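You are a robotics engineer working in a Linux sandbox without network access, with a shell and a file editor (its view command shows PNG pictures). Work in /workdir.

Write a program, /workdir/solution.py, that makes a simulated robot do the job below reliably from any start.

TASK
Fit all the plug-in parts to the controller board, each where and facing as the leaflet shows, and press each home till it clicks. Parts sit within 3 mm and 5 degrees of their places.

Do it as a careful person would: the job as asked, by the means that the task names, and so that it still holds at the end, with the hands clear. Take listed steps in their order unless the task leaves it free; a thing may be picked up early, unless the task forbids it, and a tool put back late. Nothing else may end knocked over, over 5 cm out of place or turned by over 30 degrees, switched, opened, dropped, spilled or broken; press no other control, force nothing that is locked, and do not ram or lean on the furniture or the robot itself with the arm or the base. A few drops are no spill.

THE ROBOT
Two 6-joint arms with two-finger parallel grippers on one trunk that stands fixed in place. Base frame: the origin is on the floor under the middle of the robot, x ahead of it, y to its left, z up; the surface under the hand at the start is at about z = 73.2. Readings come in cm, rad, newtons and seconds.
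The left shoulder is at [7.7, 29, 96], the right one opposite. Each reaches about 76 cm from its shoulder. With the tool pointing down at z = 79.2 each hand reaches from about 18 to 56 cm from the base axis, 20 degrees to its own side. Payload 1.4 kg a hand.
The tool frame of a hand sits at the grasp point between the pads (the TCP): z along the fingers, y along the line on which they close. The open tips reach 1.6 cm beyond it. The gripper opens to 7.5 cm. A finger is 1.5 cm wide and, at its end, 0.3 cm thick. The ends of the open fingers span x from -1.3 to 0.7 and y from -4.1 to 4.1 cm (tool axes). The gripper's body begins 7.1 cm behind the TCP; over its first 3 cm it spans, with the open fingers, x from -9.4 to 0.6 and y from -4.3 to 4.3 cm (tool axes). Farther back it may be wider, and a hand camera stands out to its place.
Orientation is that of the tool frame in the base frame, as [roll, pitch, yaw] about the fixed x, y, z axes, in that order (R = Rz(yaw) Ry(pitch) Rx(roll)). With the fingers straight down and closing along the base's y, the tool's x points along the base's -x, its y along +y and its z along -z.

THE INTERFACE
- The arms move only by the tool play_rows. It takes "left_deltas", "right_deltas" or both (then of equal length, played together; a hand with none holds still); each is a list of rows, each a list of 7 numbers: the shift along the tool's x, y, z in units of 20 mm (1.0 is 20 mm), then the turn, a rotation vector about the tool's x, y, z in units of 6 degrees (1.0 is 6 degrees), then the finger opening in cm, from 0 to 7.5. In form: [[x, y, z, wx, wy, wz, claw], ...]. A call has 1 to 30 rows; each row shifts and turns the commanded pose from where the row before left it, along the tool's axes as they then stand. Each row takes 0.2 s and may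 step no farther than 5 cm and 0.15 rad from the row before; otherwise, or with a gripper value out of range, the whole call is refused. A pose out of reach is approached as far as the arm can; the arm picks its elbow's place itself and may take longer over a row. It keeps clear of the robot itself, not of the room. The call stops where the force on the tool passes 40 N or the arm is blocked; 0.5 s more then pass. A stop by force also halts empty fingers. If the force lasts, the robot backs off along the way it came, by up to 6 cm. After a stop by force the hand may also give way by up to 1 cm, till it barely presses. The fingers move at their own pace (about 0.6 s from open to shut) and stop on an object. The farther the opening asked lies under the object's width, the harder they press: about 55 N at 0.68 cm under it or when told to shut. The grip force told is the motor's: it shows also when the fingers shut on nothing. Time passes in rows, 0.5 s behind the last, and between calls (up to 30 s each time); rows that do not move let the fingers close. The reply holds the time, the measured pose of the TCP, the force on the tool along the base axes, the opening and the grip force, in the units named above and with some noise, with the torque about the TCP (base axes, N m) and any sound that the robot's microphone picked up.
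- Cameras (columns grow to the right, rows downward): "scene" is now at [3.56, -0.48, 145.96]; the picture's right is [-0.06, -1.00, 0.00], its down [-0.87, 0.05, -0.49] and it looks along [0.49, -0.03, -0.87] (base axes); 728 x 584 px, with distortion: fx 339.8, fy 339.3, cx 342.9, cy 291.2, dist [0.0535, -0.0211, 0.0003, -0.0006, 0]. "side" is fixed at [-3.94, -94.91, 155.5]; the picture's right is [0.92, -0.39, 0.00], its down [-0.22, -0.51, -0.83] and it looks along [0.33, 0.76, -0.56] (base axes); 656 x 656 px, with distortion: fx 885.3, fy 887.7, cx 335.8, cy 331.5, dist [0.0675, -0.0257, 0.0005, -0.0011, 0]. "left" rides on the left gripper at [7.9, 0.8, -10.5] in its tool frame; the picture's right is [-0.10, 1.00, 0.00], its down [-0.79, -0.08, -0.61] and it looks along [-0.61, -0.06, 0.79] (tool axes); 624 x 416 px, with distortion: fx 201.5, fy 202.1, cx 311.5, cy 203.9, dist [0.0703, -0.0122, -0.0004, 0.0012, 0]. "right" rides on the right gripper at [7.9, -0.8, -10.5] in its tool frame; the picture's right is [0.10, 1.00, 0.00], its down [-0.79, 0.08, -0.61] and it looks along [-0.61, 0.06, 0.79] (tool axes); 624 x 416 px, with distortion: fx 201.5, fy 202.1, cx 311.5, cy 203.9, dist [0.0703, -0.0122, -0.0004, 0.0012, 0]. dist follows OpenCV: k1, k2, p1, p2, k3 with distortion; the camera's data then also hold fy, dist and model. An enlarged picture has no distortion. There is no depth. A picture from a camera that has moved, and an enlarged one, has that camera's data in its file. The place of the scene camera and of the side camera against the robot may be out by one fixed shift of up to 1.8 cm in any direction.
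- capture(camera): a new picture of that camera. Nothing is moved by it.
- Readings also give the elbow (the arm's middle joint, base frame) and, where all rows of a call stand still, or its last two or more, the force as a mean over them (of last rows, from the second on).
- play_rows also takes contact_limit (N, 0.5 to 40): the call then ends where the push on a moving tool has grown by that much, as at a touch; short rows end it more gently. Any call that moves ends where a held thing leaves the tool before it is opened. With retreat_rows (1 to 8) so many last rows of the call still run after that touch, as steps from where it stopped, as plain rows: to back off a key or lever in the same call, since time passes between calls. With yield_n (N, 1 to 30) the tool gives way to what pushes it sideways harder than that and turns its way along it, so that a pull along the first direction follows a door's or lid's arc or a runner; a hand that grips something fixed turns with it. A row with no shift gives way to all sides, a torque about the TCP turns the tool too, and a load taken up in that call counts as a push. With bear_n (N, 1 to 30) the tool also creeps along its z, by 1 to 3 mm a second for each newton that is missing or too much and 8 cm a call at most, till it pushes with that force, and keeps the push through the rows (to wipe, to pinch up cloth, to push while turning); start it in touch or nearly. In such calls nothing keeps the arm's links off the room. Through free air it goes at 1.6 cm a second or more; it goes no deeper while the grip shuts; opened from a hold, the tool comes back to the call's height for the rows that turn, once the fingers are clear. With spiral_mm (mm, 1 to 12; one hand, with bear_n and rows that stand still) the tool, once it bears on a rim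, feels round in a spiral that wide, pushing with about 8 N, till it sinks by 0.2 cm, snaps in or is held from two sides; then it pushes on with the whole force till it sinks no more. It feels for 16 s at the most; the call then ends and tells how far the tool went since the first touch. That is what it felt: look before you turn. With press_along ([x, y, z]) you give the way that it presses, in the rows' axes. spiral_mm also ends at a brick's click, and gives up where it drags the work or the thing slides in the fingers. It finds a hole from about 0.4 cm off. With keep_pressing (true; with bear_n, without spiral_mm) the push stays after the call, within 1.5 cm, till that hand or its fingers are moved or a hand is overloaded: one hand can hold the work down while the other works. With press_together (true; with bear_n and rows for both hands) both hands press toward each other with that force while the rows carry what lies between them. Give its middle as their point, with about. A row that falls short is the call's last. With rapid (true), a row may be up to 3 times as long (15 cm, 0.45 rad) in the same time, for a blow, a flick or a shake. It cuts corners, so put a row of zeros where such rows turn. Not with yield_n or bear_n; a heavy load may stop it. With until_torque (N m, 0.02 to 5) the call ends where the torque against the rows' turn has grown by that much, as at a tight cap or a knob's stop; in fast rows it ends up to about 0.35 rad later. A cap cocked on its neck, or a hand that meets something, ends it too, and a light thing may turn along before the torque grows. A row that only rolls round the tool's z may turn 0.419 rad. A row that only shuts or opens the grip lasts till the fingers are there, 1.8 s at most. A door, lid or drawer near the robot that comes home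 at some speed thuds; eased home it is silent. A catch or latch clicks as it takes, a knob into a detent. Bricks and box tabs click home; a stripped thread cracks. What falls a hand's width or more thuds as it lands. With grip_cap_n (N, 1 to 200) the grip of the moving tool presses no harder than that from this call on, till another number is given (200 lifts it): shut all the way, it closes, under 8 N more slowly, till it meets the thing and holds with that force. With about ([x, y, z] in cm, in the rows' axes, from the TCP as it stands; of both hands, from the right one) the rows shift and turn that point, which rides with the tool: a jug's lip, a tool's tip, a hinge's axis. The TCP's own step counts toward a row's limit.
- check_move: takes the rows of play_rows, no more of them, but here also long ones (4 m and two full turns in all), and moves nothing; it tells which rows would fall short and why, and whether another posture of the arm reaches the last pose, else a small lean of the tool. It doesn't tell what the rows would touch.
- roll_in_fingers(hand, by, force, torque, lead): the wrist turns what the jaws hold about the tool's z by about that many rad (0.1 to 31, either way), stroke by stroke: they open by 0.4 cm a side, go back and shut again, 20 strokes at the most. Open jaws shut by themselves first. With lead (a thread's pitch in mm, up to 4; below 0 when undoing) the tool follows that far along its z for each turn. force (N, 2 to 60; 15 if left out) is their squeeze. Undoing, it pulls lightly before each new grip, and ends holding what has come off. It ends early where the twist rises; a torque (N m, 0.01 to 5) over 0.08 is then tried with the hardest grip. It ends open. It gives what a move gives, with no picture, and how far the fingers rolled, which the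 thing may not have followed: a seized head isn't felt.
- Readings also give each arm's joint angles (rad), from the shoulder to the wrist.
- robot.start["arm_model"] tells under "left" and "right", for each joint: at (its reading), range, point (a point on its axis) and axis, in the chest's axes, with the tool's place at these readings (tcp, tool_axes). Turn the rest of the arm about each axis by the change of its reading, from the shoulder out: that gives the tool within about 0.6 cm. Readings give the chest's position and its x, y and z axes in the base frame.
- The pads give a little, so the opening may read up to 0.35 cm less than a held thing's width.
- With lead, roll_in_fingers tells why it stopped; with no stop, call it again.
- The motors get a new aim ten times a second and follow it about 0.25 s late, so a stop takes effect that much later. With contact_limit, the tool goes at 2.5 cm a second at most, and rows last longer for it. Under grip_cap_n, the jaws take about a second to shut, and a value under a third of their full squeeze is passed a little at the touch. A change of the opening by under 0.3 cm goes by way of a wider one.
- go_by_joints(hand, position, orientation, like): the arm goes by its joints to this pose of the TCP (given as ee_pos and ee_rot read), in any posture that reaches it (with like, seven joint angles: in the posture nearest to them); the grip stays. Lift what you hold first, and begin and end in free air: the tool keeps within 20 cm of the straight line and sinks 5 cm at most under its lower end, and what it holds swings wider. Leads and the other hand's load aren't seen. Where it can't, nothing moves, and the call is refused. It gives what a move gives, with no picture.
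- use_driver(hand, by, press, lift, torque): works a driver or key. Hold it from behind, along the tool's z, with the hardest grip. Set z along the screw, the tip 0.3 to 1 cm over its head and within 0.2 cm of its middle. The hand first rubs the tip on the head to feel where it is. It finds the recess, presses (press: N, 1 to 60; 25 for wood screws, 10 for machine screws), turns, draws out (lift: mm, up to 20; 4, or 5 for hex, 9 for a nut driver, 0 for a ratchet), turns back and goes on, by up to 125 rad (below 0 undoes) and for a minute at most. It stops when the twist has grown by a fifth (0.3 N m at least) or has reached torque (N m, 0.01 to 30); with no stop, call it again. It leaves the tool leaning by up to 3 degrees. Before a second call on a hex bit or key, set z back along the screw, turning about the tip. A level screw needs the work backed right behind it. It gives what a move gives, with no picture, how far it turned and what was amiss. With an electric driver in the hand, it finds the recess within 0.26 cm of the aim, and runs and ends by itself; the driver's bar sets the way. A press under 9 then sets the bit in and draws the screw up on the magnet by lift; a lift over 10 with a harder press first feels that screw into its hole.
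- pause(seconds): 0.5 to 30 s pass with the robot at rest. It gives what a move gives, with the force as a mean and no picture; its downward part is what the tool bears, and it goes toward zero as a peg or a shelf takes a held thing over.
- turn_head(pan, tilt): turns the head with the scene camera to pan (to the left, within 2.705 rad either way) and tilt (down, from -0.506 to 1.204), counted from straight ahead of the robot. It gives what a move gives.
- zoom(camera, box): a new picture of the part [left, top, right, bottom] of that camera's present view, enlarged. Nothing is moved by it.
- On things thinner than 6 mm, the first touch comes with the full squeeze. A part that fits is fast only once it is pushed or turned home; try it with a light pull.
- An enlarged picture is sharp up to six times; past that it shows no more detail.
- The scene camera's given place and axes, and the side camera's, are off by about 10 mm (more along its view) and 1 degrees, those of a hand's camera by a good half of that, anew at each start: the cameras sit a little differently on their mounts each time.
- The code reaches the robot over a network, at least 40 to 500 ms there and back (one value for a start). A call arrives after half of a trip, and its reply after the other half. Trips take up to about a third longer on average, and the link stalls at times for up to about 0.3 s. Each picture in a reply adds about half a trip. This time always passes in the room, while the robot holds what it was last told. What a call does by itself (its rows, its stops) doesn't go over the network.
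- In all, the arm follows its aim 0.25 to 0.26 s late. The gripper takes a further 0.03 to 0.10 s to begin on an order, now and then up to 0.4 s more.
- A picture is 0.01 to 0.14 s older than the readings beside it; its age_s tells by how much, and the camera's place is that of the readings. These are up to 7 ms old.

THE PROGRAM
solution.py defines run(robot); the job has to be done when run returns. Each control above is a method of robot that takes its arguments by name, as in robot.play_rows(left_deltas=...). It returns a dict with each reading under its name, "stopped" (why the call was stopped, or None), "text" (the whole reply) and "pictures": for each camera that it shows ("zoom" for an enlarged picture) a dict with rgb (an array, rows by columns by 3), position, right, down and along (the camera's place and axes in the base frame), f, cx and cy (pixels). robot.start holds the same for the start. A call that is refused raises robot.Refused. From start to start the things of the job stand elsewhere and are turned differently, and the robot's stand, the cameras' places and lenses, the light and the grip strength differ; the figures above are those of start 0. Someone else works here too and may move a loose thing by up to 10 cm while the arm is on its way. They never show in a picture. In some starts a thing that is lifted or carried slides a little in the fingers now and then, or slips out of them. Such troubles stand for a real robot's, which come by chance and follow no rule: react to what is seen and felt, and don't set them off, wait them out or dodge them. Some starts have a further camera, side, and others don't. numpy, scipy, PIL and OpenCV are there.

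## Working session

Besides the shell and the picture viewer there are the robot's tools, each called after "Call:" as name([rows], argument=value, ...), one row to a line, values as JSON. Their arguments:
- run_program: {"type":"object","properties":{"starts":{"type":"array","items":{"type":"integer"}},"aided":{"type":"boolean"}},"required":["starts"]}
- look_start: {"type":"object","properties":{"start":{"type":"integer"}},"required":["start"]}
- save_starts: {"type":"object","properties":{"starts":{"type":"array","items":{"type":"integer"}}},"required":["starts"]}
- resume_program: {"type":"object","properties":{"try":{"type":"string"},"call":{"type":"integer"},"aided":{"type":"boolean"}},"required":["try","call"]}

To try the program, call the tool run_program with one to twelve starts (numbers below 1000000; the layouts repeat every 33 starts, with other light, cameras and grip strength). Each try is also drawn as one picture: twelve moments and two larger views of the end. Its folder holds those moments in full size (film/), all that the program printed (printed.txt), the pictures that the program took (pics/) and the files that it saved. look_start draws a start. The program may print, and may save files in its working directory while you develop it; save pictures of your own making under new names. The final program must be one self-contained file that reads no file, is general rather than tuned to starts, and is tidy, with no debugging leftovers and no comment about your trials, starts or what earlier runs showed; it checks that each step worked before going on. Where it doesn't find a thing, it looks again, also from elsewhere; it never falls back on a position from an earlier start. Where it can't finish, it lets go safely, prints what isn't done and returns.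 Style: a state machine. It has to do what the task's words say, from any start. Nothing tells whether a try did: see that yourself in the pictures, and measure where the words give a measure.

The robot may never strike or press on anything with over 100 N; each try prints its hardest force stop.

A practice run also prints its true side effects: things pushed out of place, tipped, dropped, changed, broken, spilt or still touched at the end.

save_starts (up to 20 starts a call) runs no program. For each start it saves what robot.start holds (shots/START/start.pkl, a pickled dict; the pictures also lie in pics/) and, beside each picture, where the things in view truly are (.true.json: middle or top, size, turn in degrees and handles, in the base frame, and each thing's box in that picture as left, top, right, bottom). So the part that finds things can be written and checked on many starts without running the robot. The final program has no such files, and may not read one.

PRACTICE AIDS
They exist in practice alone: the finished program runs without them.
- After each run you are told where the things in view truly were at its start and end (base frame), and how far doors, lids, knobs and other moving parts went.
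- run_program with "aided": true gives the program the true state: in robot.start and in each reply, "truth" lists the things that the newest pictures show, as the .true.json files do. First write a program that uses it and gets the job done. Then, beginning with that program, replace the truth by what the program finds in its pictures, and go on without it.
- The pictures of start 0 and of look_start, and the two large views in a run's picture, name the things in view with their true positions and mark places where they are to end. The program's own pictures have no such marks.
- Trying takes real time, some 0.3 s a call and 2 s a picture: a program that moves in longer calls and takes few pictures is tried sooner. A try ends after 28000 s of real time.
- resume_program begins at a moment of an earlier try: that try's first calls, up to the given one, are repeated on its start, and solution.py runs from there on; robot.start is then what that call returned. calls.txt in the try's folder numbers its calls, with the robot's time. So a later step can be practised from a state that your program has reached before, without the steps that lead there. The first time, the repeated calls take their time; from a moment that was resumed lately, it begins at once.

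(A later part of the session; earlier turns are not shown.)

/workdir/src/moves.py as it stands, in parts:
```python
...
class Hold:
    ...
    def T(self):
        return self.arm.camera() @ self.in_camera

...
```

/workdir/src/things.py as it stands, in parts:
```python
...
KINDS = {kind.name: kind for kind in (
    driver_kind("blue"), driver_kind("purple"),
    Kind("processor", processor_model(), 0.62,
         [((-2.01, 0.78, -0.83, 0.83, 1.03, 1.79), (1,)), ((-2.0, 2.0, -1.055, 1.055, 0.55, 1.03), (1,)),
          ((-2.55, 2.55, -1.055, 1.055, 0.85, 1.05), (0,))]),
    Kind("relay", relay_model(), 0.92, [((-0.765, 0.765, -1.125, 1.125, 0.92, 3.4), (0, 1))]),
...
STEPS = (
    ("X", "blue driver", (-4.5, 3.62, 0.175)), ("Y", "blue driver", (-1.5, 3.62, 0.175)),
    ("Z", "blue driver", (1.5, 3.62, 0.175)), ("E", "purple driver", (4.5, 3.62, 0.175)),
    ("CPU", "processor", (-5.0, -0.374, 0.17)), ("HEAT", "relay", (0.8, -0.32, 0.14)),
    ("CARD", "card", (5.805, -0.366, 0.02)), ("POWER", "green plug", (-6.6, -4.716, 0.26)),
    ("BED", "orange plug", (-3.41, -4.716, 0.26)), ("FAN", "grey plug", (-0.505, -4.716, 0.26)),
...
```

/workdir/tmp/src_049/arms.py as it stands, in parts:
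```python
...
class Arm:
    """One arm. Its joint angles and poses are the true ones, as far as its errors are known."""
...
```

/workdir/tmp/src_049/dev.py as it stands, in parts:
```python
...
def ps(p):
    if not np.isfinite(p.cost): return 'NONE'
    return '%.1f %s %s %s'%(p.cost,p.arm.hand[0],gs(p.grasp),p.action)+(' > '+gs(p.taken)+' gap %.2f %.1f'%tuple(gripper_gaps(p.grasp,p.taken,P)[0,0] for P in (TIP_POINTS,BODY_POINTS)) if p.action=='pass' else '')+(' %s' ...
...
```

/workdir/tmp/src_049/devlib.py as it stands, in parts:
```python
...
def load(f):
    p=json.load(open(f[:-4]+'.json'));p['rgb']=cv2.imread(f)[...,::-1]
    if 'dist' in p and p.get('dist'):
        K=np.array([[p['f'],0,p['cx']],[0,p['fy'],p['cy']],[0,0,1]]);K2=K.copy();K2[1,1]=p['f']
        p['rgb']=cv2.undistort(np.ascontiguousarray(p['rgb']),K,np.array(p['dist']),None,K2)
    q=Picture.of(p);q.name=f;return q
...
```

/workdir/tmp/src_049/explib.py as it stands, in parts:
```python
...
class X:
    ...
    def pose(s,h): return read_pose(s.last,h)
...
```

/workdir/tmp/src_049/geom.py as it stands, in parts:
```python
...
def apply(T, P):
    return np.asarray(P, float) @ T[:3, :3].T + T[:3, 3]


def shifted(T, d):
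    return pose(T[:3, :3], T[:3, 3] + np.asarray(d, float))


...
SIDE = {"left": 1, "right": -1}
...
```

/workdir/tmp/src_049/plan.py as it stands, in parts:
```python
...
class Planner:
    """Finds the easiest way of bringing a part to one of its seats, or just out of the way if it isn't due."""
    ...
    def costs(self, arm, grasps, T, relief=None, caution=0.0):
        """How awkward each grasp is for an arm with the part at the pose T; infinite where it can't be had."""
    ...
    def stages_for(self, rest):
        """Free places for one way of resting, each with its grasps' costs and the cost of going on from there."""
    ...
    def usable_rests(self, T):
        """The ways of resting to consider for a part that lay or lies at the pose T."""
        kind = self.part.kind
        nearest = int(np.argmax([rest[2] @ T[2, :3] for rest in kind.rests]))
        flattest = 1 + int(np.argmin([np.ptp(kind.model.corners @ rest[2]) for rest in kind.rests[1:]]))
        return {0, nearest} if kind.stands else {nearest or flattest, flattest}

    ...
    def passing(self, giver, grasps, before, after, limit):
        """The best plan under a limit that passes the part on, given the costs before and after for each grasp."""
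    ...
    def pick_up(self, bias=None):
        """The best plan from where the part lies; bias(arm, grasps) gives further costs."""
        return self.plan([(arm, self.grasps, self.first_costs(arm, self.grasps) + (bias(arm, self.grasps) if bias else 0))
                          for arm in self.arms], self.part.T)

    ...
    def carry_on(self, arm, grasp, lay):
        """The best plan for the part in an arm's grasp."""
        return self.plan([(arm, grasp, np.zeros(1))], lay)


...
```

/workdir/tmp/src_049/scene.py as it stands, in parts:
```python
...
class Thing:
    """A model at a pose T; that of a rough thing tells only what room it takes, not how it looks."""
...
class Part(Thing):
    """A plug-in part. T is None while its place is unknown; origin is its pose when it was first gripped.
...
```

View /workdir/tmp/m.jpg

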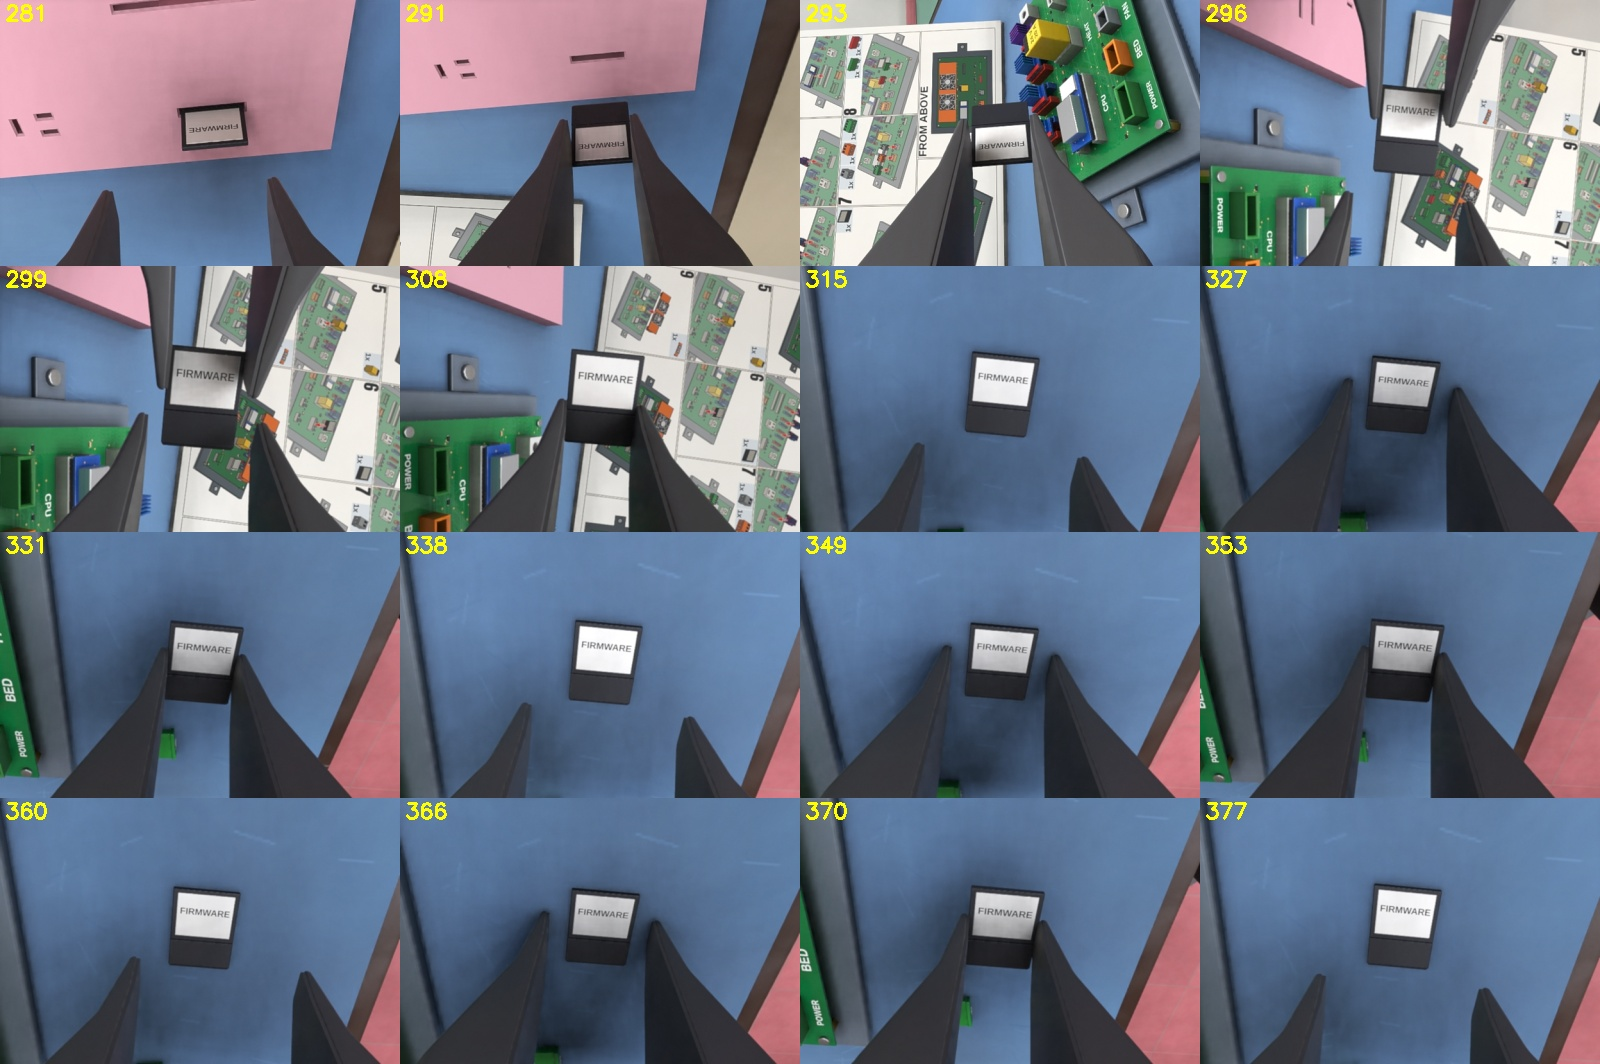

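```bash
cd /workdir; cat src/devlib.py | head -80; cat src/dev.py; ls runs | awk -F'start' '{if ($2%33==9) print}' | tr '\n' ' '; sed -n 60,140p src/things.py
```

```text
from vision import *
import json,glob,pickle,os
np.set_printoptions(precision=3,suppress=True,linewidth=170)
def load(f):
    p=json.load(open(f[:-4]+'.json'));p['rgb']=cv2.imread(f)[...,::-1]
    if 'dist' in p and p.get('dist'):
        K=np.array([[p['f'],0,p['cx']],[0,p['fy'],p['cy']],[0,0,1]]);K2=K.copy();K2[1,1]=p['f']
        p['rgb']=cv2.undistort(np.ascontiguousarray(p['rgb']),K,np.array(p['dist']),None,K2)
    q=Picture.of(p);q.name=f;return q
def logpics(run):
    L=[e for e in pickle.load(open(run+'/log.pkl','rb')) if e['reply']['pictures']]
    F=sorted(f for f in glob.glob(run+'/pics/*.png') if not os.path.basename(f).startswith('000'))
    assert len(L)==len(F),(len(L),len(F))
    return list(zip(L,F))
def overlay(items,pic,scale=2,crop=True,pad=15,size=None):
    pts=[]
    for m,C in items:
        e=Edges(m,pic,C,2.5);pts.append(pic.project(apply(C,e.P)))
    uv=np.vstack(pts)
    if crop and len(uv):
        lo=np.maximum(uv.min(0)-pad,0).astype(int);hi=np.minimum(uv.max(0)+pad,pic.size).astype(int)
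    else: lo=np.zeros(2,int);hi=pic.size
    if size: scale=size/max(hi-lo)
    im=cv2.resize(pic.rgb[lo[1]:hi[1],lo[0]:hi[0],::-1],None,fx=scale,fy=scale,interpolation=cv2.INTER_CUBIC)
    im=(255*(im/255.)**0.8).astype(np.uint8)
    for k,p in enumerate(pts):
        for q in ((p-lo+.5)*scale-.5): cv2.circle(im,(int(q[0]*16),int(q[1]*16)),10,[(0,255,255),(255,0,255),(255,255,0),(0,0,255)][k%4],-1,cv2.LINE_AA,4)
    return im
def montage(ims,cols,out='/workdir/tmp/m.jpg',labels=None):
    H=max(i.shape[0] for i in ims);W=max(i.shape[1] for i in ims)
    rows=(len(ims)+cols-1)//cols;M=np.zeros((rows*H,cols*W,3),np.uint8)
    for k,i in enumerate(ims):
        M[k//cols*H:k//cols*H+i.shape[0],k%cols*W:k%cols*W+i.shape[1]]=i
        if labels: cv2.putText(M,str(labels[k]),(k%cols*W+3,k//cols*H+13),0,0.45,(255,255,255),1,cv2.LINE_AA)
    cv2.imwrite(out,M,[cv2.IMWRITE_JPEG_QUALITY,90])
def param_fit(make,th,sig,pics,Cs,reaches=(4,3,2,2,2,2),pixels=3.):
    """joint fit of model parameters and poses"""
    names=[k for k in th if sig.get(k,sig['*'])>0];th=dict(th);th0=dict(th);Cs=list(Cs);n=len(names)
    for reach in reaches:
        m=make(th);ms=[make({**th,k:th[k]+1e-3}) for k in names]
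        data=[]
        for p,C in zip(pics,Cs):
            e=Edges(m,p,C,pixels);data.append((e,e.search(p,C,reach),np.array([(mm.points(e.box,e.place)-e.P)/1e-3 for mm in ms])))
        d=np.zeros(n)
        for it in range(3):
            N=n+6*len(pics);H=np.zeros((N,N));b=np.zeros(N);rs=[]
            for i,(p,(e,(found,normal,clear),dP)) in enumerate(zip(pics,data)):
                C=Cs[i];miss,J=edge_system(p,apply(C,e.P+np.tensordot(d,dP,1)),found,normal,apply(C,m.centre))
                Jt=np.einsum('kc,nkc->kn',J[:,3:]@C[:3,:3],dP);JJ=np.hstack([Jt,J]);w=e.weight*clear/(1+(miss/max(.7,reach*.35))**2)**2
                ix=np.r_[np.arange(n),n+6*i+np.arange(6)];H[np.ix_(ix,ix)]+=JJ.T@(JJ*w[:,None]);b[ix]+=JJ.T@(miss*w);rs.append(np.sqrt(np.sum(w*miss**2)/w.sum()))
            for j,k in enumerate(names):
                s=sig.get(k,sig['*']);H[j,j]+=1/s**2;b[j]+=(th0[k]-th[k]-d[j])/s**2
            H[np.arange(n,N),np.arange(n,N)]+=1
            x=np.linalg.solve(H,b);d+=x[:n]
            for i in range(len(pics)): Cs[i]=shifted(turned(Cs[i],x[n+6*i:n+6*i+3],apply(Cs[i],m.centre)),x[n+6*i+3:n+6*i+6])
        for j,k in enumerate(names): th[k]+=d[j]
    sd=np.sqrt(np.diag(np.linalg.inv(H)))[:n]
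    print(' '.join('%s=%.3f(%d)'%(k,th[k],1000*s) for k,s in zip(names,sd)));print('rms',np.array(rs).round(2))
    return th,Cs
"""Development wrapper: logs states, plans and looks; may limit the steps."""
import os,sys,time,pickle,traceback
import job,moves
from job import *
np.set_printoptions(precision=2,suppress=True,linewidth=200)
class Spy:
    def __init__(s,r): s.r=r;s.n=0;s.start=r.start;s.Refused=r.Refused;s.t=0;s.real={};s.truth=None
    def __getattr__(s,k):
        f=getattr(s.r,k)
        def g(**a):
            t0=time.time();rep=f(**a);s.n+=1;s.t=rep.get('t',s.t);s.truth=rep.get('truth') or s.truth;s.real[k]=s.real.get(k,0)+time.time()-t0
            if rep.get('stopped') or rep.get('heard'): print('   #%d'%s.n,k,'STOP',str(rep.get('stopped'))[:90],'HEARD',rep.get('heard'))
            extra=[x for x in rep if x not in KNOWN and not x.startswith(('left_','right_')) and 'times' not in x and 'allow a turn' not in x and 'stopped in' not in x]
            if k=='check_move': print('   #%d check'%s.n,rep['text'][:120])
            elif extra: print('   #%d extra'%s.n,{x:rep[x] for x in extra})
            return rep
        return g
KNOWN={'truth','stops so far','stopped','text','t','chest position','chest axes','head pan, tilt','pictures','taken','heard'}
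def gs(g):
    f=int(g.family[0]);ph=(f%48//2)*15;ph-=360*(ph>180)
    return '%s%+d%s tip%s'%('xyz?d'[f//48],ph,'-+'[f%2],apply(g.G[0],[-.09,0,1.6]).round(2).tolist())
def ps(p):
    if not np.isfinite(p.cost): return 'NONE'
    return '%.1f %s %s %s'%(p.cost,p.arm.hand[0],gs(p.grasp),p.action)+(' > '+gs(p.taken)+' gap %.2f %.1f'%tuple(gripper_gaps(p.grasp,p.taken,P)[0,0] for P in (TIP_POINTS,BODY_POINTS)) if p.action=='pass' else '')+(' %s'%(p.T[:3,3].round()) if p.action!='fit' else '')
def pe(a,b,c=np.zeros(3)):
    e=pose_error(a,b,c);return '%s %s'%(np.degrees(e[:3]).round(1),e[3:])
LOG=[]
def wrap_fn(owner,name,after,before=None):
    f=getattr(owner,name)
    def g(*a,**k):
        pre=before(*a,**k) if before else None
        r=f(*a,**k);after(r,pre,*a,**k);return r
    g.__name__=name;setattr(owner,name,g)
def main(robot,skip=(),clear=True,only_clear=False,limit=2400,fitted=None,drops=0,first=None,pool=range(12)):
    import ctypes;libc=ctypes.CDLL('libc.so.6');libc.mallopt(-3,1<<21);libc.mallopt(-1,1<<24)
    cv2.setNumThreads(1);out=sys.stdout;sys.stdout=open('dev.txt','w',buffering=1)
    spy=Spy(robot)
    if fitted is not None:
        spy.start=dict(robot.pause(seconds=0.5));spy.start['pictures']={c:robot.capture(camera=c)['pictures'][c] for c in ('scene','left','right')};limit+=spy.start['t']
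    J=Job(spy);J.given_up=set(skip);t0=time.time();c0=time.process_time()
    if not clear:
        for p in J.loose: p.moves=6
    def look(r,pre,arm,*a,**k):
        r.n=spy.n;LOG.append(dict(n=spy.n,hand=arm.hand,camera=arm.camera(),mount=arm.camera_on_tool(),width=arm.width,gains=arm.gains,state=J.now,kind=J.part and J.part.kind.name,T=J.part and J.part.T,C=J.hold and J.hold.C,grasp=J.hold and J.hold.grasp,seen=J.seen,seat=J.plan and J.plan.T,fitted=list(J.fitted),others=[(p.kind.name,p.T) for p in J.others(J.part)]))
    wrap_fn(Arm,'look',look)
    def see(r,pre,h,p): print('   #%d hold %.2f w%.2f'%(spy.n,h.support,h.arm.width),pe(h.arm.camera_on_tool()@h.C,h.arm.camera_on_tool()@pre,h.grasp.contact[0]));LOG[-1]['C2']=h.C
    wrap_fn(Hold,'see',see,lambda h,p:h.C)
    def loc(r,pre,arm,part,*a): print('   #%d locate %.2f'%(spy.n,part.score),None if r is None else pe(r,part.T,part.model.centre));LOG[-1]['found']=r
    wrap_fn(job,'locate',loc)
    def bd(r,pre,m,p,C,place,reach): print('   #%d board %.2f'%(spy.n,r.support),pe(r.T,C,place));LOG[-1]['board']=r.T
    wrap_fn(job,'board_in',bd)
    def force(arm): return np.array(arm.reply.get(arm.hand+'_mean force',arm.reply[arm.hand+'_force'])).round()
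    shift=[np.zeros(3)]
    def true_off(mid):
        if not spy.truth: return ''
        t=min(spy.truth,key=lambda t:np.linalg.norm(np.array(t['centre'])-mid));return np.array(t['centre']),t
    def ps_in(r,pre,p,C,h,reach): print('   #%d passed %.2f'%(spy.n,r.support),pe(r.T,C,h.part.model.centre));LOG[-1]['got']=r.T
    wrap_fn(job,'passed_in',ps_in);wrap_fn(job,'way_apart',lambda r,pre,g,t:(r is None or r@g.tool[:3,2]>-.99) and print('   APART',None if r is None else r@g.tool[:3,:3]))
    def off(p,*a,**k):
        h=J.hold;r=inv(J.seen)@h.T;raw=inv(J.seen)@h.arm.camera()@h.C;tr='';m=J.part.model.centre
        if spy.truth:
            c,t=true_off(apply(h.T,m));d=apply(inv(J.plan.T),c+shift[0])-apply(raw,m);way=inv(J.seen)[:3,:3]@h.arm.camera()[:3,:3]@h.sight_line
            tr='true-raw %s e~%.2f'%(d,d[2]/way[2])
        print('      off' if p is None else '      TOUCH %.2f'%p,r[:3,3]-[0,0,J.part.kind.depth],np.degrees(rotvec(r)).round(1),'F',force(h.arm),'e %.2f'%h.error,tr)
    wrap_fn(Job,'sight',lambda r,pre,J,reach:(reach>.5) and off(None));wrap_fn(Hold,'touches',off)
    wrap_fn(Job,'plan_pick',lambda r,pre,*a:print('   plan',ps(r)))
    wrap_fn(Planner,'carry_on',lambda r,pre,*a:print('   next',ps(r)))
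    wrap_fn(Arm,'reach',lambda r,pre,arm,goal,within=np.inf,**k:within<9 and print('   reach %d calls'%(spy.n-pre),(inv(goal)@arm.tool)[:3,3]),lambda *a,**k:spy.n)
    wrap_fn(Arm,'creep',lambda r,pre,*a:a[2]>3 and print('   creep',r,spy.n-pre),lambda *a:spy.n)
    wrap_fn(Arm,'jump',lambda r,pre,arm,aim:J.now!='begin' and np.abs(aim-PARK).max()>.01 and print('   #%d JUMP'%spy.n,pre),lambda arm,aim:((arm.aim-arm.stance.read)*1000).round())
    wrap_fn(Arm,'shut',lambda r,pre,arm,F:F<100 and print('   #%d shut %.2f'%(spy.n,arm.width),arm.reply[arm.hand+'_grasp_force']))
    wrap_fn(Arm,'find_fingers',lambda r,pre,*a:print('   fingers',r))
    wrap_fn(Calibration,'add',lambda r,pre,c,arm,p,got:print('   #%d cal %.2f'%(spy.n,got.support),pre),lambda c,arm,p,got:pe(got.T,inv(arm.camera())@c.board,BOARD.centre))
    def pushed(r,pre,arm,q,point,F,*a):
        if J.now=='loosen': print('   stroke',apply(inv(J.bench.board.T),arm.tool@[0,0,1.2,1]if 0 else apply(arm.tool,[0,0,1.2])),'yaw %.0f'%np.degrees(np.arctan2(arm.tool[1,1],arm.tool[0,1])),'w',arm.width,'tq',arm.reply[arm.hand+'_wrist_torque'][2])
        if J.now=='press': print('   push',F[2],force(arm),'z %.2f'%arm.tool[2,3],arm.sounds)
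    wrap_fn(Arm,'push',pushed)
    TRACE=[]
    wrap_fn(Arm,'hear',lambda r,pre,arm,rep:TRACE.append(dict(n=spy.n,hand=arm.hand,tool=arm.tool,q=arm.joints,aim=arm.aim-arm.stance.read,w=arm.width,claw=arm.claw,F=force(arm),state=J.now,seen=J.seen,board=J.bench and J.bench.board.T)))
    def near(r,pre,*a,**k):
        if J.now in('nestle','verify'): LOG[-1]['got']=r.T
        if J.now=='verify': print('   #%d home %.2f'%(spy.n,r.support),pe(r.T,a[2]))
        if J.now=='nestle': print('   #%d near %.2f'%(spy.n,r.support),'dz %.2f'%clearance(J.planner.relief,J.plan.arm.tool[None],J.plan.arm.claw,TIP_POINTS,0.0)[0])
    wrap_fn(job,'find_near',near)
    for mod in (job,moves): wrap_fn(mod,'turned_round',lambda r,pre,*a:r is not None and print('   #%d TURNED ROUND %.2f'%(spy.n,r.support)))
    wrap_fn(job,'at_height',lambda r,pre,*a:J.now=='nestle' and print('      tip',apply(inv(r)@J.plan.arm.tool,[-.09,0,1.6]),'slid',(r-a[1])[:3,3]))
    rng=np.random.default_rng(int(os.getcwd().split('start')[-1])+1000*drops);todo=set(rng.choice([k for k in pool if k not in skip],drops,replace=False).tolist())
    def drop_test(J,reach):
        if reach>.5 and J.step in todo:
            todo.discard(J.step);arm=J.hold.arm;b=J.bench.board.T
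            goal=apply(b,(rng.uniform(-8,8),rng.uniform(-5,5),rng.uniform(5.5,8)))
            J.travel(arm,shifted(arm.tool,goal-apply(J.hold.T,J.part.model.centre)));arm.grip(min(arm.width+1.5,7.5));arm.grip(0)
            print('   #%d DROPPED'%spy.n,J.part.kind.name,apply(inv(b),goal))
    wrap_fn(Job,'sight',lambda *a:0,drop_test)
    state=J.begin
    try:
        while state is not None and spy.t<limit:
            J.now=state.__name__
            if J.now=='approach' and only_clear and J.due: break
            print('[%d t%.0f r%.0f] %s'%(spy.n,spy.t,time.time()-t0,J.now),J.part.kind.name if J.part and J.now!='choose' else '')
            try: state=state()
            except Trouble as e: print('TROUBLE',e);TR.append('%d:%s'%(spy.n,str(e).replace('the ','')));state=J.recover
            if J.now=='calibrate' and 'truth' in robot.start:
                import json;n=int(os.getcwd().split('start')[-1]);c=[t for t in json.load(open('/workdir/shots/%d/pics/000_scene.true.json'%(n%33)))['things'] if 'card' in t['name']][0]['centre']
                shift[0]=J.bench.board.T[:3,3]-[c[0]-7.3,c[1]-29,75.26];print('   frame',shift[0],np.degrees(np.arctan2(J.bench.board.T[1,0],J.bench.board.T[0,0])))
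            if J.now=='calibrate' and fitted:
                for k in fitted:
                    p=next(p for p in J.loose if p.kind.name==STEPS[k][1]);p.T=J.seats(k)[0];J.loose.remove(p);J.fitted[k]=p
                J.board_model=board_with([STEPS[k] for k in J.fitted])
                if first:
                    import glob,devlib;F=sorted(glob.glob('/workdir/runs/%s/pics/*_zoom.png'%first),key=lambda f:int(os.path.basename(f).split('_')[0]))[:8]
                    p=stitch([devlib.load(f) for f in F]);p.balance(J.gains);J.first_view=p,None
                    next(p for p in J.loose if p.kind.name==STEPS[len(fitted)][1]).origin=pose()
            if J.now=='find_parts' and spy.n<45:
                for p in J.loose: print('   ',p.kind.name,None if p.T is None else '%s tilt %.0f yaw %.0f score %.2f'%(p.middle.round(1),np.degrees(np.arccos(np.clip(p.T[2,2],-1,1))),np.degrees(np.arctan2(p.T[1,0],p.T[0,0])),p.score))
    except Exception as e: traceback.print_exc(file=sys.stdout);TR.insert(0,'CRASH %r'%e)
    if J.bench: J.bench.view=None
    pickle.dump(dict(trace=TRACE,log=LOG,bench=J.bench,errors=[a.errors for a in J.arms]),open('log.pkl','wb'))
    import resource
    msg='real %.0f cpu %.0f sim %.0f calls %d mem %d fitted %d %s'%(time.time()-t0,time.process_time()-c0,spy.t,spy.n,resource.getrusage(0).ru_maxrss/1000,len(J.fitted),TR)
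    print(msg);sys.stdout=out;print(msg[:500])
TR=[]
022_start9 033_start42 035_start42 037_start75 045_start141 050_start207     return Model([box(0, 0, 1.53, 2.25, 0.92, 3.4, "yellow"), box(0, 0.735, 1.35, 0.543, 3.3, 3.404, "black"),
                  box(0, -0.63, 0.5, 0.08, 0, 0.92, "gold", 0.5)] +
                 [box(0.407 * s, 0.59, 0.08, 0.467, 0, 0.92, "gold", 0.5) for s in (-1, 1)])


def card_model():
    return Model([box(0, 0, 2.37, 0.204, 0, 3.16, "black"), (-1.03, 1.03, -0.106, 0, 1.33, 3.05, "white"),
                  (-1.18, 1.18, 0.09, 0.104, 1.15, 1.2, "seam", 0.6)])


def plug_model(poles, colour):
    boxes = [box(0, 0, 0.5 * poles + 0.09, 1.48, 0.79, 2.05, colour), box(0, 0.14, 0.5 * poles - 0.06, 0.61, 0, 0.79, colour)]
    for x in 0.5 * (np.arange(poles) - (poles - 1) / 2):
        boxes += [box(x, 0.332, 0.345, 0.52, 2.0, 2.054, "black"), box(x, -0.74, 0.3, 0.04, 1.43, 1.72, "silver", 0.1)]
    return Model(boxes)


def fuse_model(colour):
    return Model([box(0, 0, 1.84, 0.385, 0.67, 1.775, colour), box(0, 0, 1.87, 0.475, 1.775, 1.9, colour)] +
                 [box(0.473 * s, 0, 0.5, 0.065, 0, 0.67, "silver") for s in (-1, 1)])


def bridge_model():
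    boxes = [box(0, 0, 15.4, 4.35, 2.77, 3.12, "orange")]
    for s in (-1, 1):
        boxes += [box(7.0 * s, 0, 1.3, 2.15, 0.92, 2.77, "orange"), box(7.0 * s, 0, 0.5, 0.5, 0, 0.92, "orange", 0.3),
                  box(2.61 * s, 0, 3.93, 3.93, 3.12, 4.08, "black")]
    return Model(boxes)


def resting_turns(model):
    """The turns that lay a model on each side on which it can lie."""
    volumes = (model.hi - model.lo).prod(1)
    middle = volumes @ (model.lo + model.hi) / 2 / volumes.sum()
    planes = ConvexHull(model.corners).equations
    gaps = -(planes[:, :3] @ middle + planes[:, 3])
    downs = [np.array([0.0, 0.0, -1.0])]
    for k in np.argsort(gaps):
        down = planes[k, :3]
        if (gaps[k] * planes[:, :3] @ down - gaps).max() < 1e-6 and max(down @ d for d in downs) < 0.98:
            downs.append(down)
    return [tool_frame(-down, np.eye(3)[1 if abs(down[1]) < 0.7 else 2]).T for down in downs]


class Kind:
    """A kind of part: its shape, how deep it goes into its socket and where it may be gripped.

    A grip is a box (x0, x1, y0, y1, z0, z1) and the axes along which the fingers may close on it.
    give is about how far it sinks into its socket under a light push."""

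    def __init__(self, name, model, depth, grips, reversible=False, give=0.07):
        self.name, self.model, self.depth, self.grips = name, model, depth, grips
        self.reversible, self.give = reversible, give
        areas = np.sort(model.hi - model.lo, axis=1)[:, 1:].prod(1)
        shares = np.bincount(model.material, areas) / areas.sum()
        self.colour = shares.argmax()
        self.shares = {m: share for m, share in enumerate(shares) if share > 0.07}
        self.drab = np.ptp(COLOURS[self.colour]) < 20
        self.rests = resting_turns(model)
        self.feet = model.corners[model.corners[:, 2] < 0.01]
        self.stands = np.ptp(self.feet[:, 1]) > 0.55
        self.thin = (model.high - model.low).min() < 0.6

    def squeeze(self, width):
        """The force for a grip of this width: a thin part that is gripped by its edges jumps out of a hard one."""
        return LIGHT_GRIP if self.thin and width > 1 else FULL_GRIP


def driver_kind(colour):
    return Kind(colour + " driver", driver_model(colour), 0.61,
                [((-0.4, 0.7, -0.69, 0.69, 1.15, 2.32), (0, 1)), ((-0.7575, 0.7575, -1.015, 1.015, 0.55, 1.1), (0, 1))])


def plug_kind(poles, colour):
    half = 0.25 * poles + 0.045
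    return Kind(colour + " plug", plug_model(poles, colour), 0.8, [((-half, half, -0.74, 0.74, 0.79, 2.05), (0, 1))])


def fuse_kind(colour):
    return Kind(colour + " fuse", fuse_model(colour), 0.68, [((-0.935, 0.935, -0.24, 0.24, 0.67, 1.9), (0, 1))], True)
```

```bash
cd /workdir; grep -l "Planner\|planner_for" tmp/*.py | xargs ls -t | head; cat $(grep -l "Planner\|planner_for" tmp/*.py | grep -v "solution\|built" | xargs ls -t | head -1) | head -50
```

```text
tmp/solution_050.py
tmp/q3.py
tmp/sol.py
tmp/q2.py
tmp/solution_038.py
tmp/p1.py
tmp/h5.py
tmp/h4.py
tmp/h2.py
tmp/p8.py
import sys;sys.path.insert(0,'/workdir/src')
from devlib import *
from job import *
import dev,time
L=pickle.load(open(glob.glob('/workdir/runs/042_start102')[0]+'/log.pkl','rb'));b=L['bench']
class R: start=pickle.load(open('shots/3/start.pkl','rb'))
arms=[Arm(R,h) for h in SIDE];arms[0].partner,arms[1].partner=arms[::-1]
for a,e in zip(arms,L['errors']): a.errors=e
for e in L['log']:
  if e['n'] in (516,530,555,574):
    p=Part(KINDS[e['kind']]);p.T=e['T']
    others=[Thing(KINDS[k].model,T) for k,T in e['others']]
    P=Planner(arms,b,p,others,[b.board.T@pose(None,STEPS[9][2])],True)
    t=time.time();a=P.snatch();t1=time.time()-t;s=P.shove()
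    print(e['n'],p.middle,p.T[:3,:3].T.round(2).tolist(),'%.1fs'%t1,dev.ps(P.pick_up()),'|',dev.ps(a),'|',s.cost)
    if a.arm:
        tool=p.T@a.grasp.G[0];pts=apply(inv(tool),apply(p.T,p.model.points(*p.model.edge_points(0.35)[:2])))
        print('   z',tool[:3,2],'y',tool[:3,1],'y in part',a.grasp.G[0,:3,1],'w',a.grasp.width,width_between_pads(pts),'tip-mid',apply(tool,[-.09,0,1.6])-p.middle)
```

```bash
cd /workdir; grep -n "card" runs/045_start141/dev.txt | head -20; grep -n -A3 "approach card" runs/045_start141/dev.txt | head -30; cat > tmp/r1.py <<'E'
import sys,os;sys.path.insert(0,os.environ.get("SRC","/workdir/src"))
from devlib import *
from job import *
import dev,time
L=pickle.load(open('/workdir/runs/045_start141/log.pkl','rb'));b=L['bench']
class R: start=pickle.load(open('shots/9/start.pkl','rb'))
arms=[Arm(R,h) for h in SIDE];arms[0].partner,arms[1].partner=arms[::-1]
for a,e in zip(arms,L['errors']): a.errors=e
e=[e for e in L['log'] if e['kind']=='card'][0]
others=[Thing(KINDS[k].model,T) for k,T in e['others']]
print(b.board.T[:3,3],b.table)
for dx in (0,0.5,1.0,-0.5):
    seat=shifted(b.board.T@pose(None,STEPS[6][2]),(dx,0,0))
    p=Part(KINDS['card']);p.T=e['T']
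    P=Planner(arms,b,p,others,[seat],True);print(dx,'fitting',[P.fitting[a].min() for a in arms],'foam:',dev.ps(P.pick_up()))
    Rm=np.array([(-1,0,0),(0,0,-1),(0,-1,0)],float).T
    p.T=pose(Rm,np.array([38.5,-11,b.table+.102])-Rm@p.model.centre)
    P=Planner(arms,b,p,others,[seat],True);pl=P.pick_up();print('   flat:',dev.ps(pl),'| next',dev.ps(P.carry_on(pl.arm,pl.grasp,p.T)))
E
python tmp/r1.py
```

```text
20:    card [59.1 19.  75. ] tilt 1 yaw -89 score 1.36
311:[288 t550 r579] approach card
315:[291 t562 r587] straddle card
319:[294 t568 r589] grasp card
321:[295 t571 r590] lift card
322:[296 t573 r592] inspect card
324:[297 t573 r593] decide card
326:[297 t573 r593] meet card
329:[301 t584 r600] take card
336:[308 t593 r606] hand_over card
337:[312 t602 r612] inspect card
339:[313 t602 r614] decide card
341:[313 t602 r614] put_down card
343:[318 t615 r622] approach card
347:[321 t626 r630] straddle card
350:[325 t632 r633] nestle card
354:[334 t643 r638] grasp card
356:[335 t646 r639] lift card
357:[336 t648 r640] inspect card
359:[337 t648 r641] decide card
311:[288 t550 r579] approach card
312-   plan 21.8 l x+15- tip[0.0, -0.33, 1.99] pass > x-90- tip[0.0, -0.11, 0.76] gap 0.68 3.6 [41. -1. 85.]
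313-   #291 locate 1.26 [0.  1.9 0.2] [ 0.01  0.3  -0.59]
314-   plan 21.9 l x+30- tip[0.0, -0.25, 2.12] pass > x-90- tip[0.0, -0.11, 0.76] gap 0.74 3.8 [41. -1. 85.]
--
343:[318 t615 r622] approach card
344-   plan 10.1 l x-90- tip[0.0, -0.11, 0.29] pass > x+15- tip[0.0, 0.28, 1.99] gap 0.99 3.7 [41.  1. 85.]
345-   #321 locate 1.41 [-0.3  0.6 -1.6] [-0.21 -0.36 -0.08]
346-   plan 10.1 l x-90- tip[0.0, -0.11, 0.29] pass > x+15- tip[0.0, 0.28, 1.99] gap 0.99 3.7 [41.  1. 85.]
[ 52.63 -10.09  75.11] 73.04566605844767
0 fitting [np.float64(inf), np.float64(2.2864471187401505)] foam: 24.4 l x+15- tip[0.0, -0.33, 1.99] pass > x+105+ tip[0.0, -0.03, 0.83] gap 0.59 3.0 [47. -2. 86.]
   flat: 15.9 r x+90+ tip[0.0, 0.11, 1.71] put [39. -9. 73.] | next 14.8 r x+90+ tip[0.0, 0.11, 1.71] put [39. -9. 73.]
0.5 fitting [np.float64(inf), np.float64(2.292493226328496)] foam: 24.4 l x+15- tip[0.0, -0.33, 1.99] pass > x+105+ tip[0.0, -0.03, 0.83] gap 0.59 3.0 [47. -2. 86.]
   flat: 15.9 r x+90+ tip[0.0, 0.11, 1.71] put [39. -9. 73.] | next 14.8 r x+90+ tip[0.0, 0.11, 1.71] put [39. -9. 73.]
1.0 fitting [np.float64(inf), np.float64(2.299425544734575)] foam: 24.4 l x+15- tip[0.0, -0.33, 1.99] pass > x+105+ tip[0.0, -0.03, 0.83] gap 0.59 3.0 [47. -2. 86.]
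   flat: 15.9 r x+90+ tip[0.0, 0.11, 1.71] put [39. -9. 73.] | next 14.8 r x+90+ tip[0.0, 0.11, 1.71] put [39. -9. 73.]
-0.5 fitting [np.float64(inf), np.float64(2.2811170927489965)] foam: 24.4 l x+15- tip[0.0, -0.33, 1.99] pass > x+105+ tip[0.0, -0.03, 0.83] gap 0.59 3.0 [47. -2. 86.]
   flat: 15.9 r x+90+ tip[0.0, 0.11, 1.71] put [39. -9. 73.] | next 14.8 r x+90+ tip[0.0, 0.11, 1.71] put [39. -9. 73.]
```

```bash
cd /workdir; cat >> tmp/r1.py <<'E'
for rest,st in P.stages.items():
    for T,c,on in st:
        print(rest,apply(T,p.model.centre).round(),T[:3,2].round(1),'on %.1f'%on,'r-grasp %.1f'%P.costs(pl.arm,pl.grasp,T)[0],'min l %.1f r %.1f'%(c[arms[0]].min(),c[arms[1]].min()))
E
sed -i 's/for dx in (0,0.5,1.0,-0.5)/for dx in (0,)/' tmp/r1.py; python tmp/r1.py; sed -n 120,160p src/scene.py
```

```text
[ 52.63 -10.09  75.11] 73.04566605844767
0 fitting [np.float64(inf), np.float64(2.2864471187401505)] foam: 24.4 l x+15- tip[0.0, -0.33, 1.99] pass > x+105+ tip[0.0, -0.03, 0.83] gap 0.59 3.0 [47. -2. 86.]
   flat: 15.9 r x+90+ tip[0.0, 0.11, 1.71] put [39. -9. 73.] | next 14.8 r x+90+ tip[0.0, 0.11, 1.71] put [39. -9. 73.]
2 [38.  6. 73.] [ 0.  1. -0.] on 13.8 r-grasp inf min l 1.0 r 1.3
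2 [38. 16. 73.] [ 0.  1. -0.] on 14.0 r-grasp inf min l 1.0 r inf
2 [ 39. -10.  73.] [ 0.  1. -0.] on 13.8 r-grasp 1.5 min l 8.5 r 1.0
2 [ 39. -20.  73.] [ 0.  1. -0.] on 14.0 r-grasp 1.1 min l 8.5 r 1.0
2 [38.  4. 73.] [-0.7  0.7 -0. ] on 14.0 r-grasp 1.1 min l 1.1 r 1.1
2 [40. 14. 73.] [-0.7  0.7 -0. ] on 14.2 r-grasp inf min l 1.0 r inf
2 [ 39. -10.  73.] [-0.7  0.7 -0. ] on 14.0 r-grasp 1.0 min l 8.5 r 1.0
2 [ 39. -20.  73.] [-0.7  0.7 -0. ] on 14.2 r-grasp 1.0 min l 8.5 r 1.0
2 [38.  4. 73.] [-1.  0. -0.] on 13.9 r-grasp 1.1 min l 1.0 r 1.1
2 [38. 14. 73.] [-1.  0. -0.] on 14.1 r-grasp inf min l 1.0 r 10.0
2 [ 39. -10.  73.] [-1.  0. -0.] on 13.9 r-grasp 1.0 min l 11.0 r 1.0
2 [ 39. -20.  73.] [-1.  0. -0.] on 14.1 r-grasp 1.0 min l 4.0 r 1.0
2 [38.  4. 73.] [-0.7 -0.7 -0. ] on 14.0 r-grasp 1.2 min l 1.0 r 1.2
2 [40. 14. 73.] [-0.7 -0.7 -0. ] on 14.2 r-grasp inf min l 1.0 r 8.5
2 [ 39. -10.  73.] [-0.7 -0.7 -0. ] on 14.0 r-grasp 1.0 min l 1.3 r 1.0
2 [ 39. -20.  73.] [-0.7 -0.7 -0. ] on 14.2 r-grasp 1.0 min l inf r 1.0
2 [38.  6. 73.] [-0. -1. -0.] on 13.8 r-grasp 1.3 min l 1.0 r 1.3
2 [38. 16. 73.] [-0. -1. -0.] on 14.0 r-grasp inf min l 1.0 r 8.5
2 [ 39. -10.  73.] [-0. -1. -0.] on 13.8 r-grasp 1.0 min l inf r 1.0
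2 [ 39. -20.  73.] [-0. -1. -0.] on 14.0 r-grasp 1.0 min l inf r 1.0
2 [38.  4. 73.] [ 0.7 -0.7 -0. ] on 14.0 r-grasp 1.1 min l 1.1 r 1.1
2 [40. 14. 73.] [ 0.7 -0.7 -0. ] on 14.2 r-grasp inf min l 1.0 r inf
2 [ 39. -10.  73.] [ 0.7 -0.7 -0. ] on 14.0 r-grasp 1.1 min l inf r 1.0
2 [ 39. -20.  73.] [ 0.7 -0.7 -0. ] on 14.2 r-grasp 2.3 min l inf r 1.0
2 [38.  4. 73.] [ 1. -0. -0.] on 13.9 r-grasp inf min l 1.0 r 1.1
2 [38. 14. 73.] [ 1. -0. -0.] on 14.1 r-grasp inf min l 1.0 r inf
2 [ 39. -10.  73.] [ 1. -0. -0.] on 13.9 r-grasp inf min l inf r 1.0
2 [ 39. -20.  73.] [ 1. -0. -0.] on 14.1 r-grasp inf min l 4.0 r 1.0
2 [38.  4. 73.] [ 0.7  0.7 -0. ] on 14.0 r-grasp inf min l 1.0 r 1.2
2 [40. 14. 73.] [ 0.7  0.7 -0. ] on 14.2 r-grasp inf min l 1.0 r inf
2 [ 39. -10.  73.] [ 0.7  0.7 -0. ] on 14.0 r-grasp inf min l 1.3 r 1.0
2 [ 39. -20.  73.] [ 0.7  0.7 -0. ] on 14.2 r-grasp inf min l inf r 1.0
        return self.mapped[1:]


class Part(Thing):
    """A plug-in part. T is None while its place is unknown; origin is its pose when it was first gripped.
    A miss is a place where a hand's camera didn't find it, and that camera's place; after two,
    and two more for each search in vain, that place is left out.
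    A failed grasp is an arm and a family of grasps; a pass that was tried is two families."""

    def __init__(self, kind):
        super().__init__(kind.model, None)
        self.kind, self.score, self.moves, self.searches, self.origin = kind, 0.0, 0, 0, None
        self.misses, self.failed_grasps, self.passes = [], [], []

    @property
    def handled(self):
        return self.origin is not None

    def missed_from(self, place):
        return [eye for spot, eye in self.misses if np.linalg.norm(spot - place) < 1.5]


class Bench:
    """What stands still: the table, the board, and the foams, trays and leaflets around it."""

    FOAM_HEIGHT, CLUTTER_HEIGHT, LEAFLET_LEAN, CELL = 1.5, 3.0, 0.32, 0.2

    def __init__(self, picture, camera, board):
        self.board, self.table = Thing(BOARD, board), board[2, 3] - BOARD_HEIGHT
        self.view = picture, camera
        r, g, b = np.moveaxis(self.from_above(self.FOAM_HEIGHT), 2, 0)
        self.foams = self.blocks((r > 1.22 * g) & (r < 1.7 * g) & (b > g) & (r > 120), "pink", 100, self.FOAM_HEIGHT)
        self.others = (self.blocks((r > 2.2 * g) & (r > 2.2 * b) & (g < 1.4 * b), "red", 25, self.CLUTTER_HEIGHT) +
                       self.blocks((g > 2.2 * b) & (r > g) & (r < 1.45 * g), "yellow", 17, self.CLUTTER_HEIGHT) +
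                       self.leaflets())
        self.things = [self.board] + self.foams + self.others
        self.relief = Relief(np.full(Relief.SHAPE, self.table, np.float32)).with_things(self.things)

    def in_foam(self, point):
        return any(np.all(np.abs(apply(inv(foam.T), point)[:2]) < foam.model.high[:2]) for foam in self.foams)
```

```bash
cd /workdir; awk '$4=="zoom"||$4=="capture"{printf "%s(%d) ",$1,$2}' runs/050_start201/calls.txt | tr ' ' '\n' | tail -n 130 | tr '\n' ' '
```

```text
874(1687) 877(1697) 879(1704) 881(1710) 883(1715) 885(1719) 887(1725) 890(1732) 891(1732) 892(1733) 893(1734) 894(1734) 895(1735) 896(1735) 897(1736) 899(1744) 901(1750) 903(1756) 905(1763) 907(1769) 909(1778) 911(1783) 913(1790) 915(1797) 918(1809) 920(1826) 922(1832) 924(1840) 926(1845) 928(1851) 931(1858) 932(1858) 933(1859) 934(1859) 935(1860) 936(1861) 937(1861) 938(1862) 940(1868) 942(1873) 944(1878) 946(1884) 948(1890) 950(1894) 952(1899) 954(1906) 956(1910) 959(1919) 961(1923) 963(1928) 965(1933) 967(1939) 969(1943) 972(1949) 973(1950) 974(1950) 975(1951) 976(1951) 977(1952) 978(1952) 979(1953) 981(1961) 983(1965) 985(1971) 987(1976) 989(1981) 991(1986) 993(1991) 995(1994) 997(2000) 1000(2012) 1002(2018) 1004(2023) 1006(2028) 1008(2032) 1010(2037) 1013(2043) 1014(2043) 1015(2044) 1016(2045) 1017(2045) 1018(2046) 1019(2046) 1020(2047) 1022(2056) 1024(2063) 1026(2069) 1028(2073) 1030(2080) 1032(2085) 1034(2096) 1036(2100) 1038(2106) 1041(2116) 1043(2121) 1045(2126) 1047(2132) 1049(2137) 1051(2146) 1054(2152) 1055(2152) 1056(2153) 1057(2154) 1058(2154) 1059(2155) 1060(2155) 1061(2156) 1063(2165) 1065(2168) 1067(2172) 1069(2179) 1071(2186) 1073(2191) 1075(2196) 1077(2201) 1079(2210) 1082(2221) 1084(2228) 1086(2234) 1088(2239) 1090(2244) 1092(2249) 1095(2257) 1096(2257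) 1097(2258) 1098(2258) 1099(2259) 1100(2260) 1101(2260) 1102(2261) 
```

```bash
cd /workdir; cat > tmp/r2.py <<'E'
exec(open('tmp/r1.py').read().split('for dx')[0])
k=KINDS['card']
print([ (r[2].round(3).tolist(),round(float(np.ptp(k.model.corners@r[2])),4)) for r in k.rests])
seat=b.board.T@pose(None,STEPS[6][2]);p=Part(k);p.T=e['T']
P=Planner(arms,b,p,others,[seat],True);print('usable',P.usable_rests(p.T),'foam:',dev.ps(P.pick_up()))
for rest in range(1,len(k.rests)):
    t=time.time();st=P.stages_for(rest);print(rest,'onward',np.round(sorted(s[2] for s in st)[:6],1),'%.1fs'%(time.time()-t))
    if st:
        c=np.min([s[1][arms[0]] for s in st],axis=0);print('   pass',dev.ps(P.passing(arms[0],P.grasps,c,P.fitting[arms[1]],40)))
E
python tmp/r2.py; SRC=/workdir/tmp/src_046 python tmp/r2.py
```

```text
[ 52.63 -10.09  75.11] 73.04566605844767
[([-0.0, -0.0, 1.0], 3.16), ([-0.0, 1.0, -0.0], 0.21), ([0.0, -1.0, -0.001], 0.2099), ([1.0, -0.0, -0.0], 2.37), ([-1.0, 0.0, -0.0], 2.37), ([0.0, 0.0, -1.0], 3.16)]
usable {2} foam: 24.4 l x+15- tip[0.0, -0.33, 1.99] pass > x+105+ tip[0.0, -0.03, 0.83] gap 0.59 3.0 [47. -2. 86.]
1 onward [12.8 12.9 13.  13.  13.  13. ] 0.4s
   pass 10.0 l x-90- tip[0.0, -0.11, 0.29] pass > x+15- tip[0.0, 0.28, 1.99] gap 0.99 3.7 [41.  1. 85.]
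2 onward [13.8 13.8 13.8 13.8 13.9 13.9] 0.0s
   pass 11.1 l x+90+ tip[0.0, 0.11, 0.76] pass > y+0+ tip[-0.11, 0.0, 2.2] gap 0.83 4.7 [42.  1. 85.]
3 onward [8.7 8.9 8.9 8.9 8.9 8.9] 0.8s
   pass 6.1 l y+90+ tip[-0.15, 0.0, 0.29] pass > x+15- tip[0.0, 0.28, 1.99] gap 0.92 4.5 [42.  0. 85.]
4 onward [8.6 8.7 8.7 8.8 8.8 8.8] 0.6s
   pass 5.9 l y-90- tip[0.15, 0.0, 0.29] pass > x+15- tip[0.0, 0.28, 1.99] gap 0.92 4.5 [41.  1. 85.]
5 onward [8.9 8.9 9.  9.  9.1 9.1] 1.2s
   pass 6.2 l y-165+ tip[0.56, 0.0, 1.21] pass > x+15- tip[0.0, 0.28, 1.99] gap 0.74 4.2 [47.  2. 86.]
[ 52.63 -10.09  75.11] 73.04566605844767
[([-0.0, -0.0, 1.0], 3.16), ([-0.0, 1.0, -0.0], 0.208), ([-0.0, -1.0, 0.0], 0.208), ([-1.0, 0.0, 0.0], 2.37), ([1.0, 0.0, 0.0], 2.37), ([0.0, 0.0, -1.0], 3.16)]
usable {1} foam: 21.8 l x+15- tip[0.0, -0.33, 1.99] pass > x-90- tip[0.0, -0.11, 0.76] gap 0.68 3.6 [41. -1. 85.]
1 onward [12.8 12.9 13.  13.  13.  13. ] 0.0s
   pass 10.0 l x-90- tip[0.0, -0.11, 0.29] pass > x+15- tip[0.0, 0.28, 1.99] gap 0.99 3.7 [41.  1. 85.]
2 onward [13.8 13.8 13.8 13.8 13.9 13.9] 0.7s
   pass 11.1 l x+90+ tip[0.0, 0.11, 0.76] pass > y+0+ tip[-0.11, 0.0, 2.2] gap 0.83 4.7 [42.  1. 85.]
3 onward [8.6 8.7 8.7 8.8 8.8 8.8] 0.8s
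   pass 5.9 l y-90- tip[0.15, 0.0, 0.29] pass > x+15- tip[0.0, 0.28, 1.99] gap 0.92 4.5 [41.  1. 85.]
4 onward [8.7 8.9 8.9 8.9 8.9 8.9] 0.9s
   pass 6.1 l y+90+ tip[-0.15, 0.0, 0.29] pass > x+15- tip[0.0, 0.28, 1.99] gap 0.92 4.5 [42.  0. 85.]
5 onward [8.9 8.9 9.  9.  9.1 9.1] 1.9s
   pass 6.2 l y-165+ tip[0.56, 0.0, 1.21] pass > x+15- tip[0.0, 0.28, 1.99] gap 0.74 4.2 [47.  2. 86.]
```

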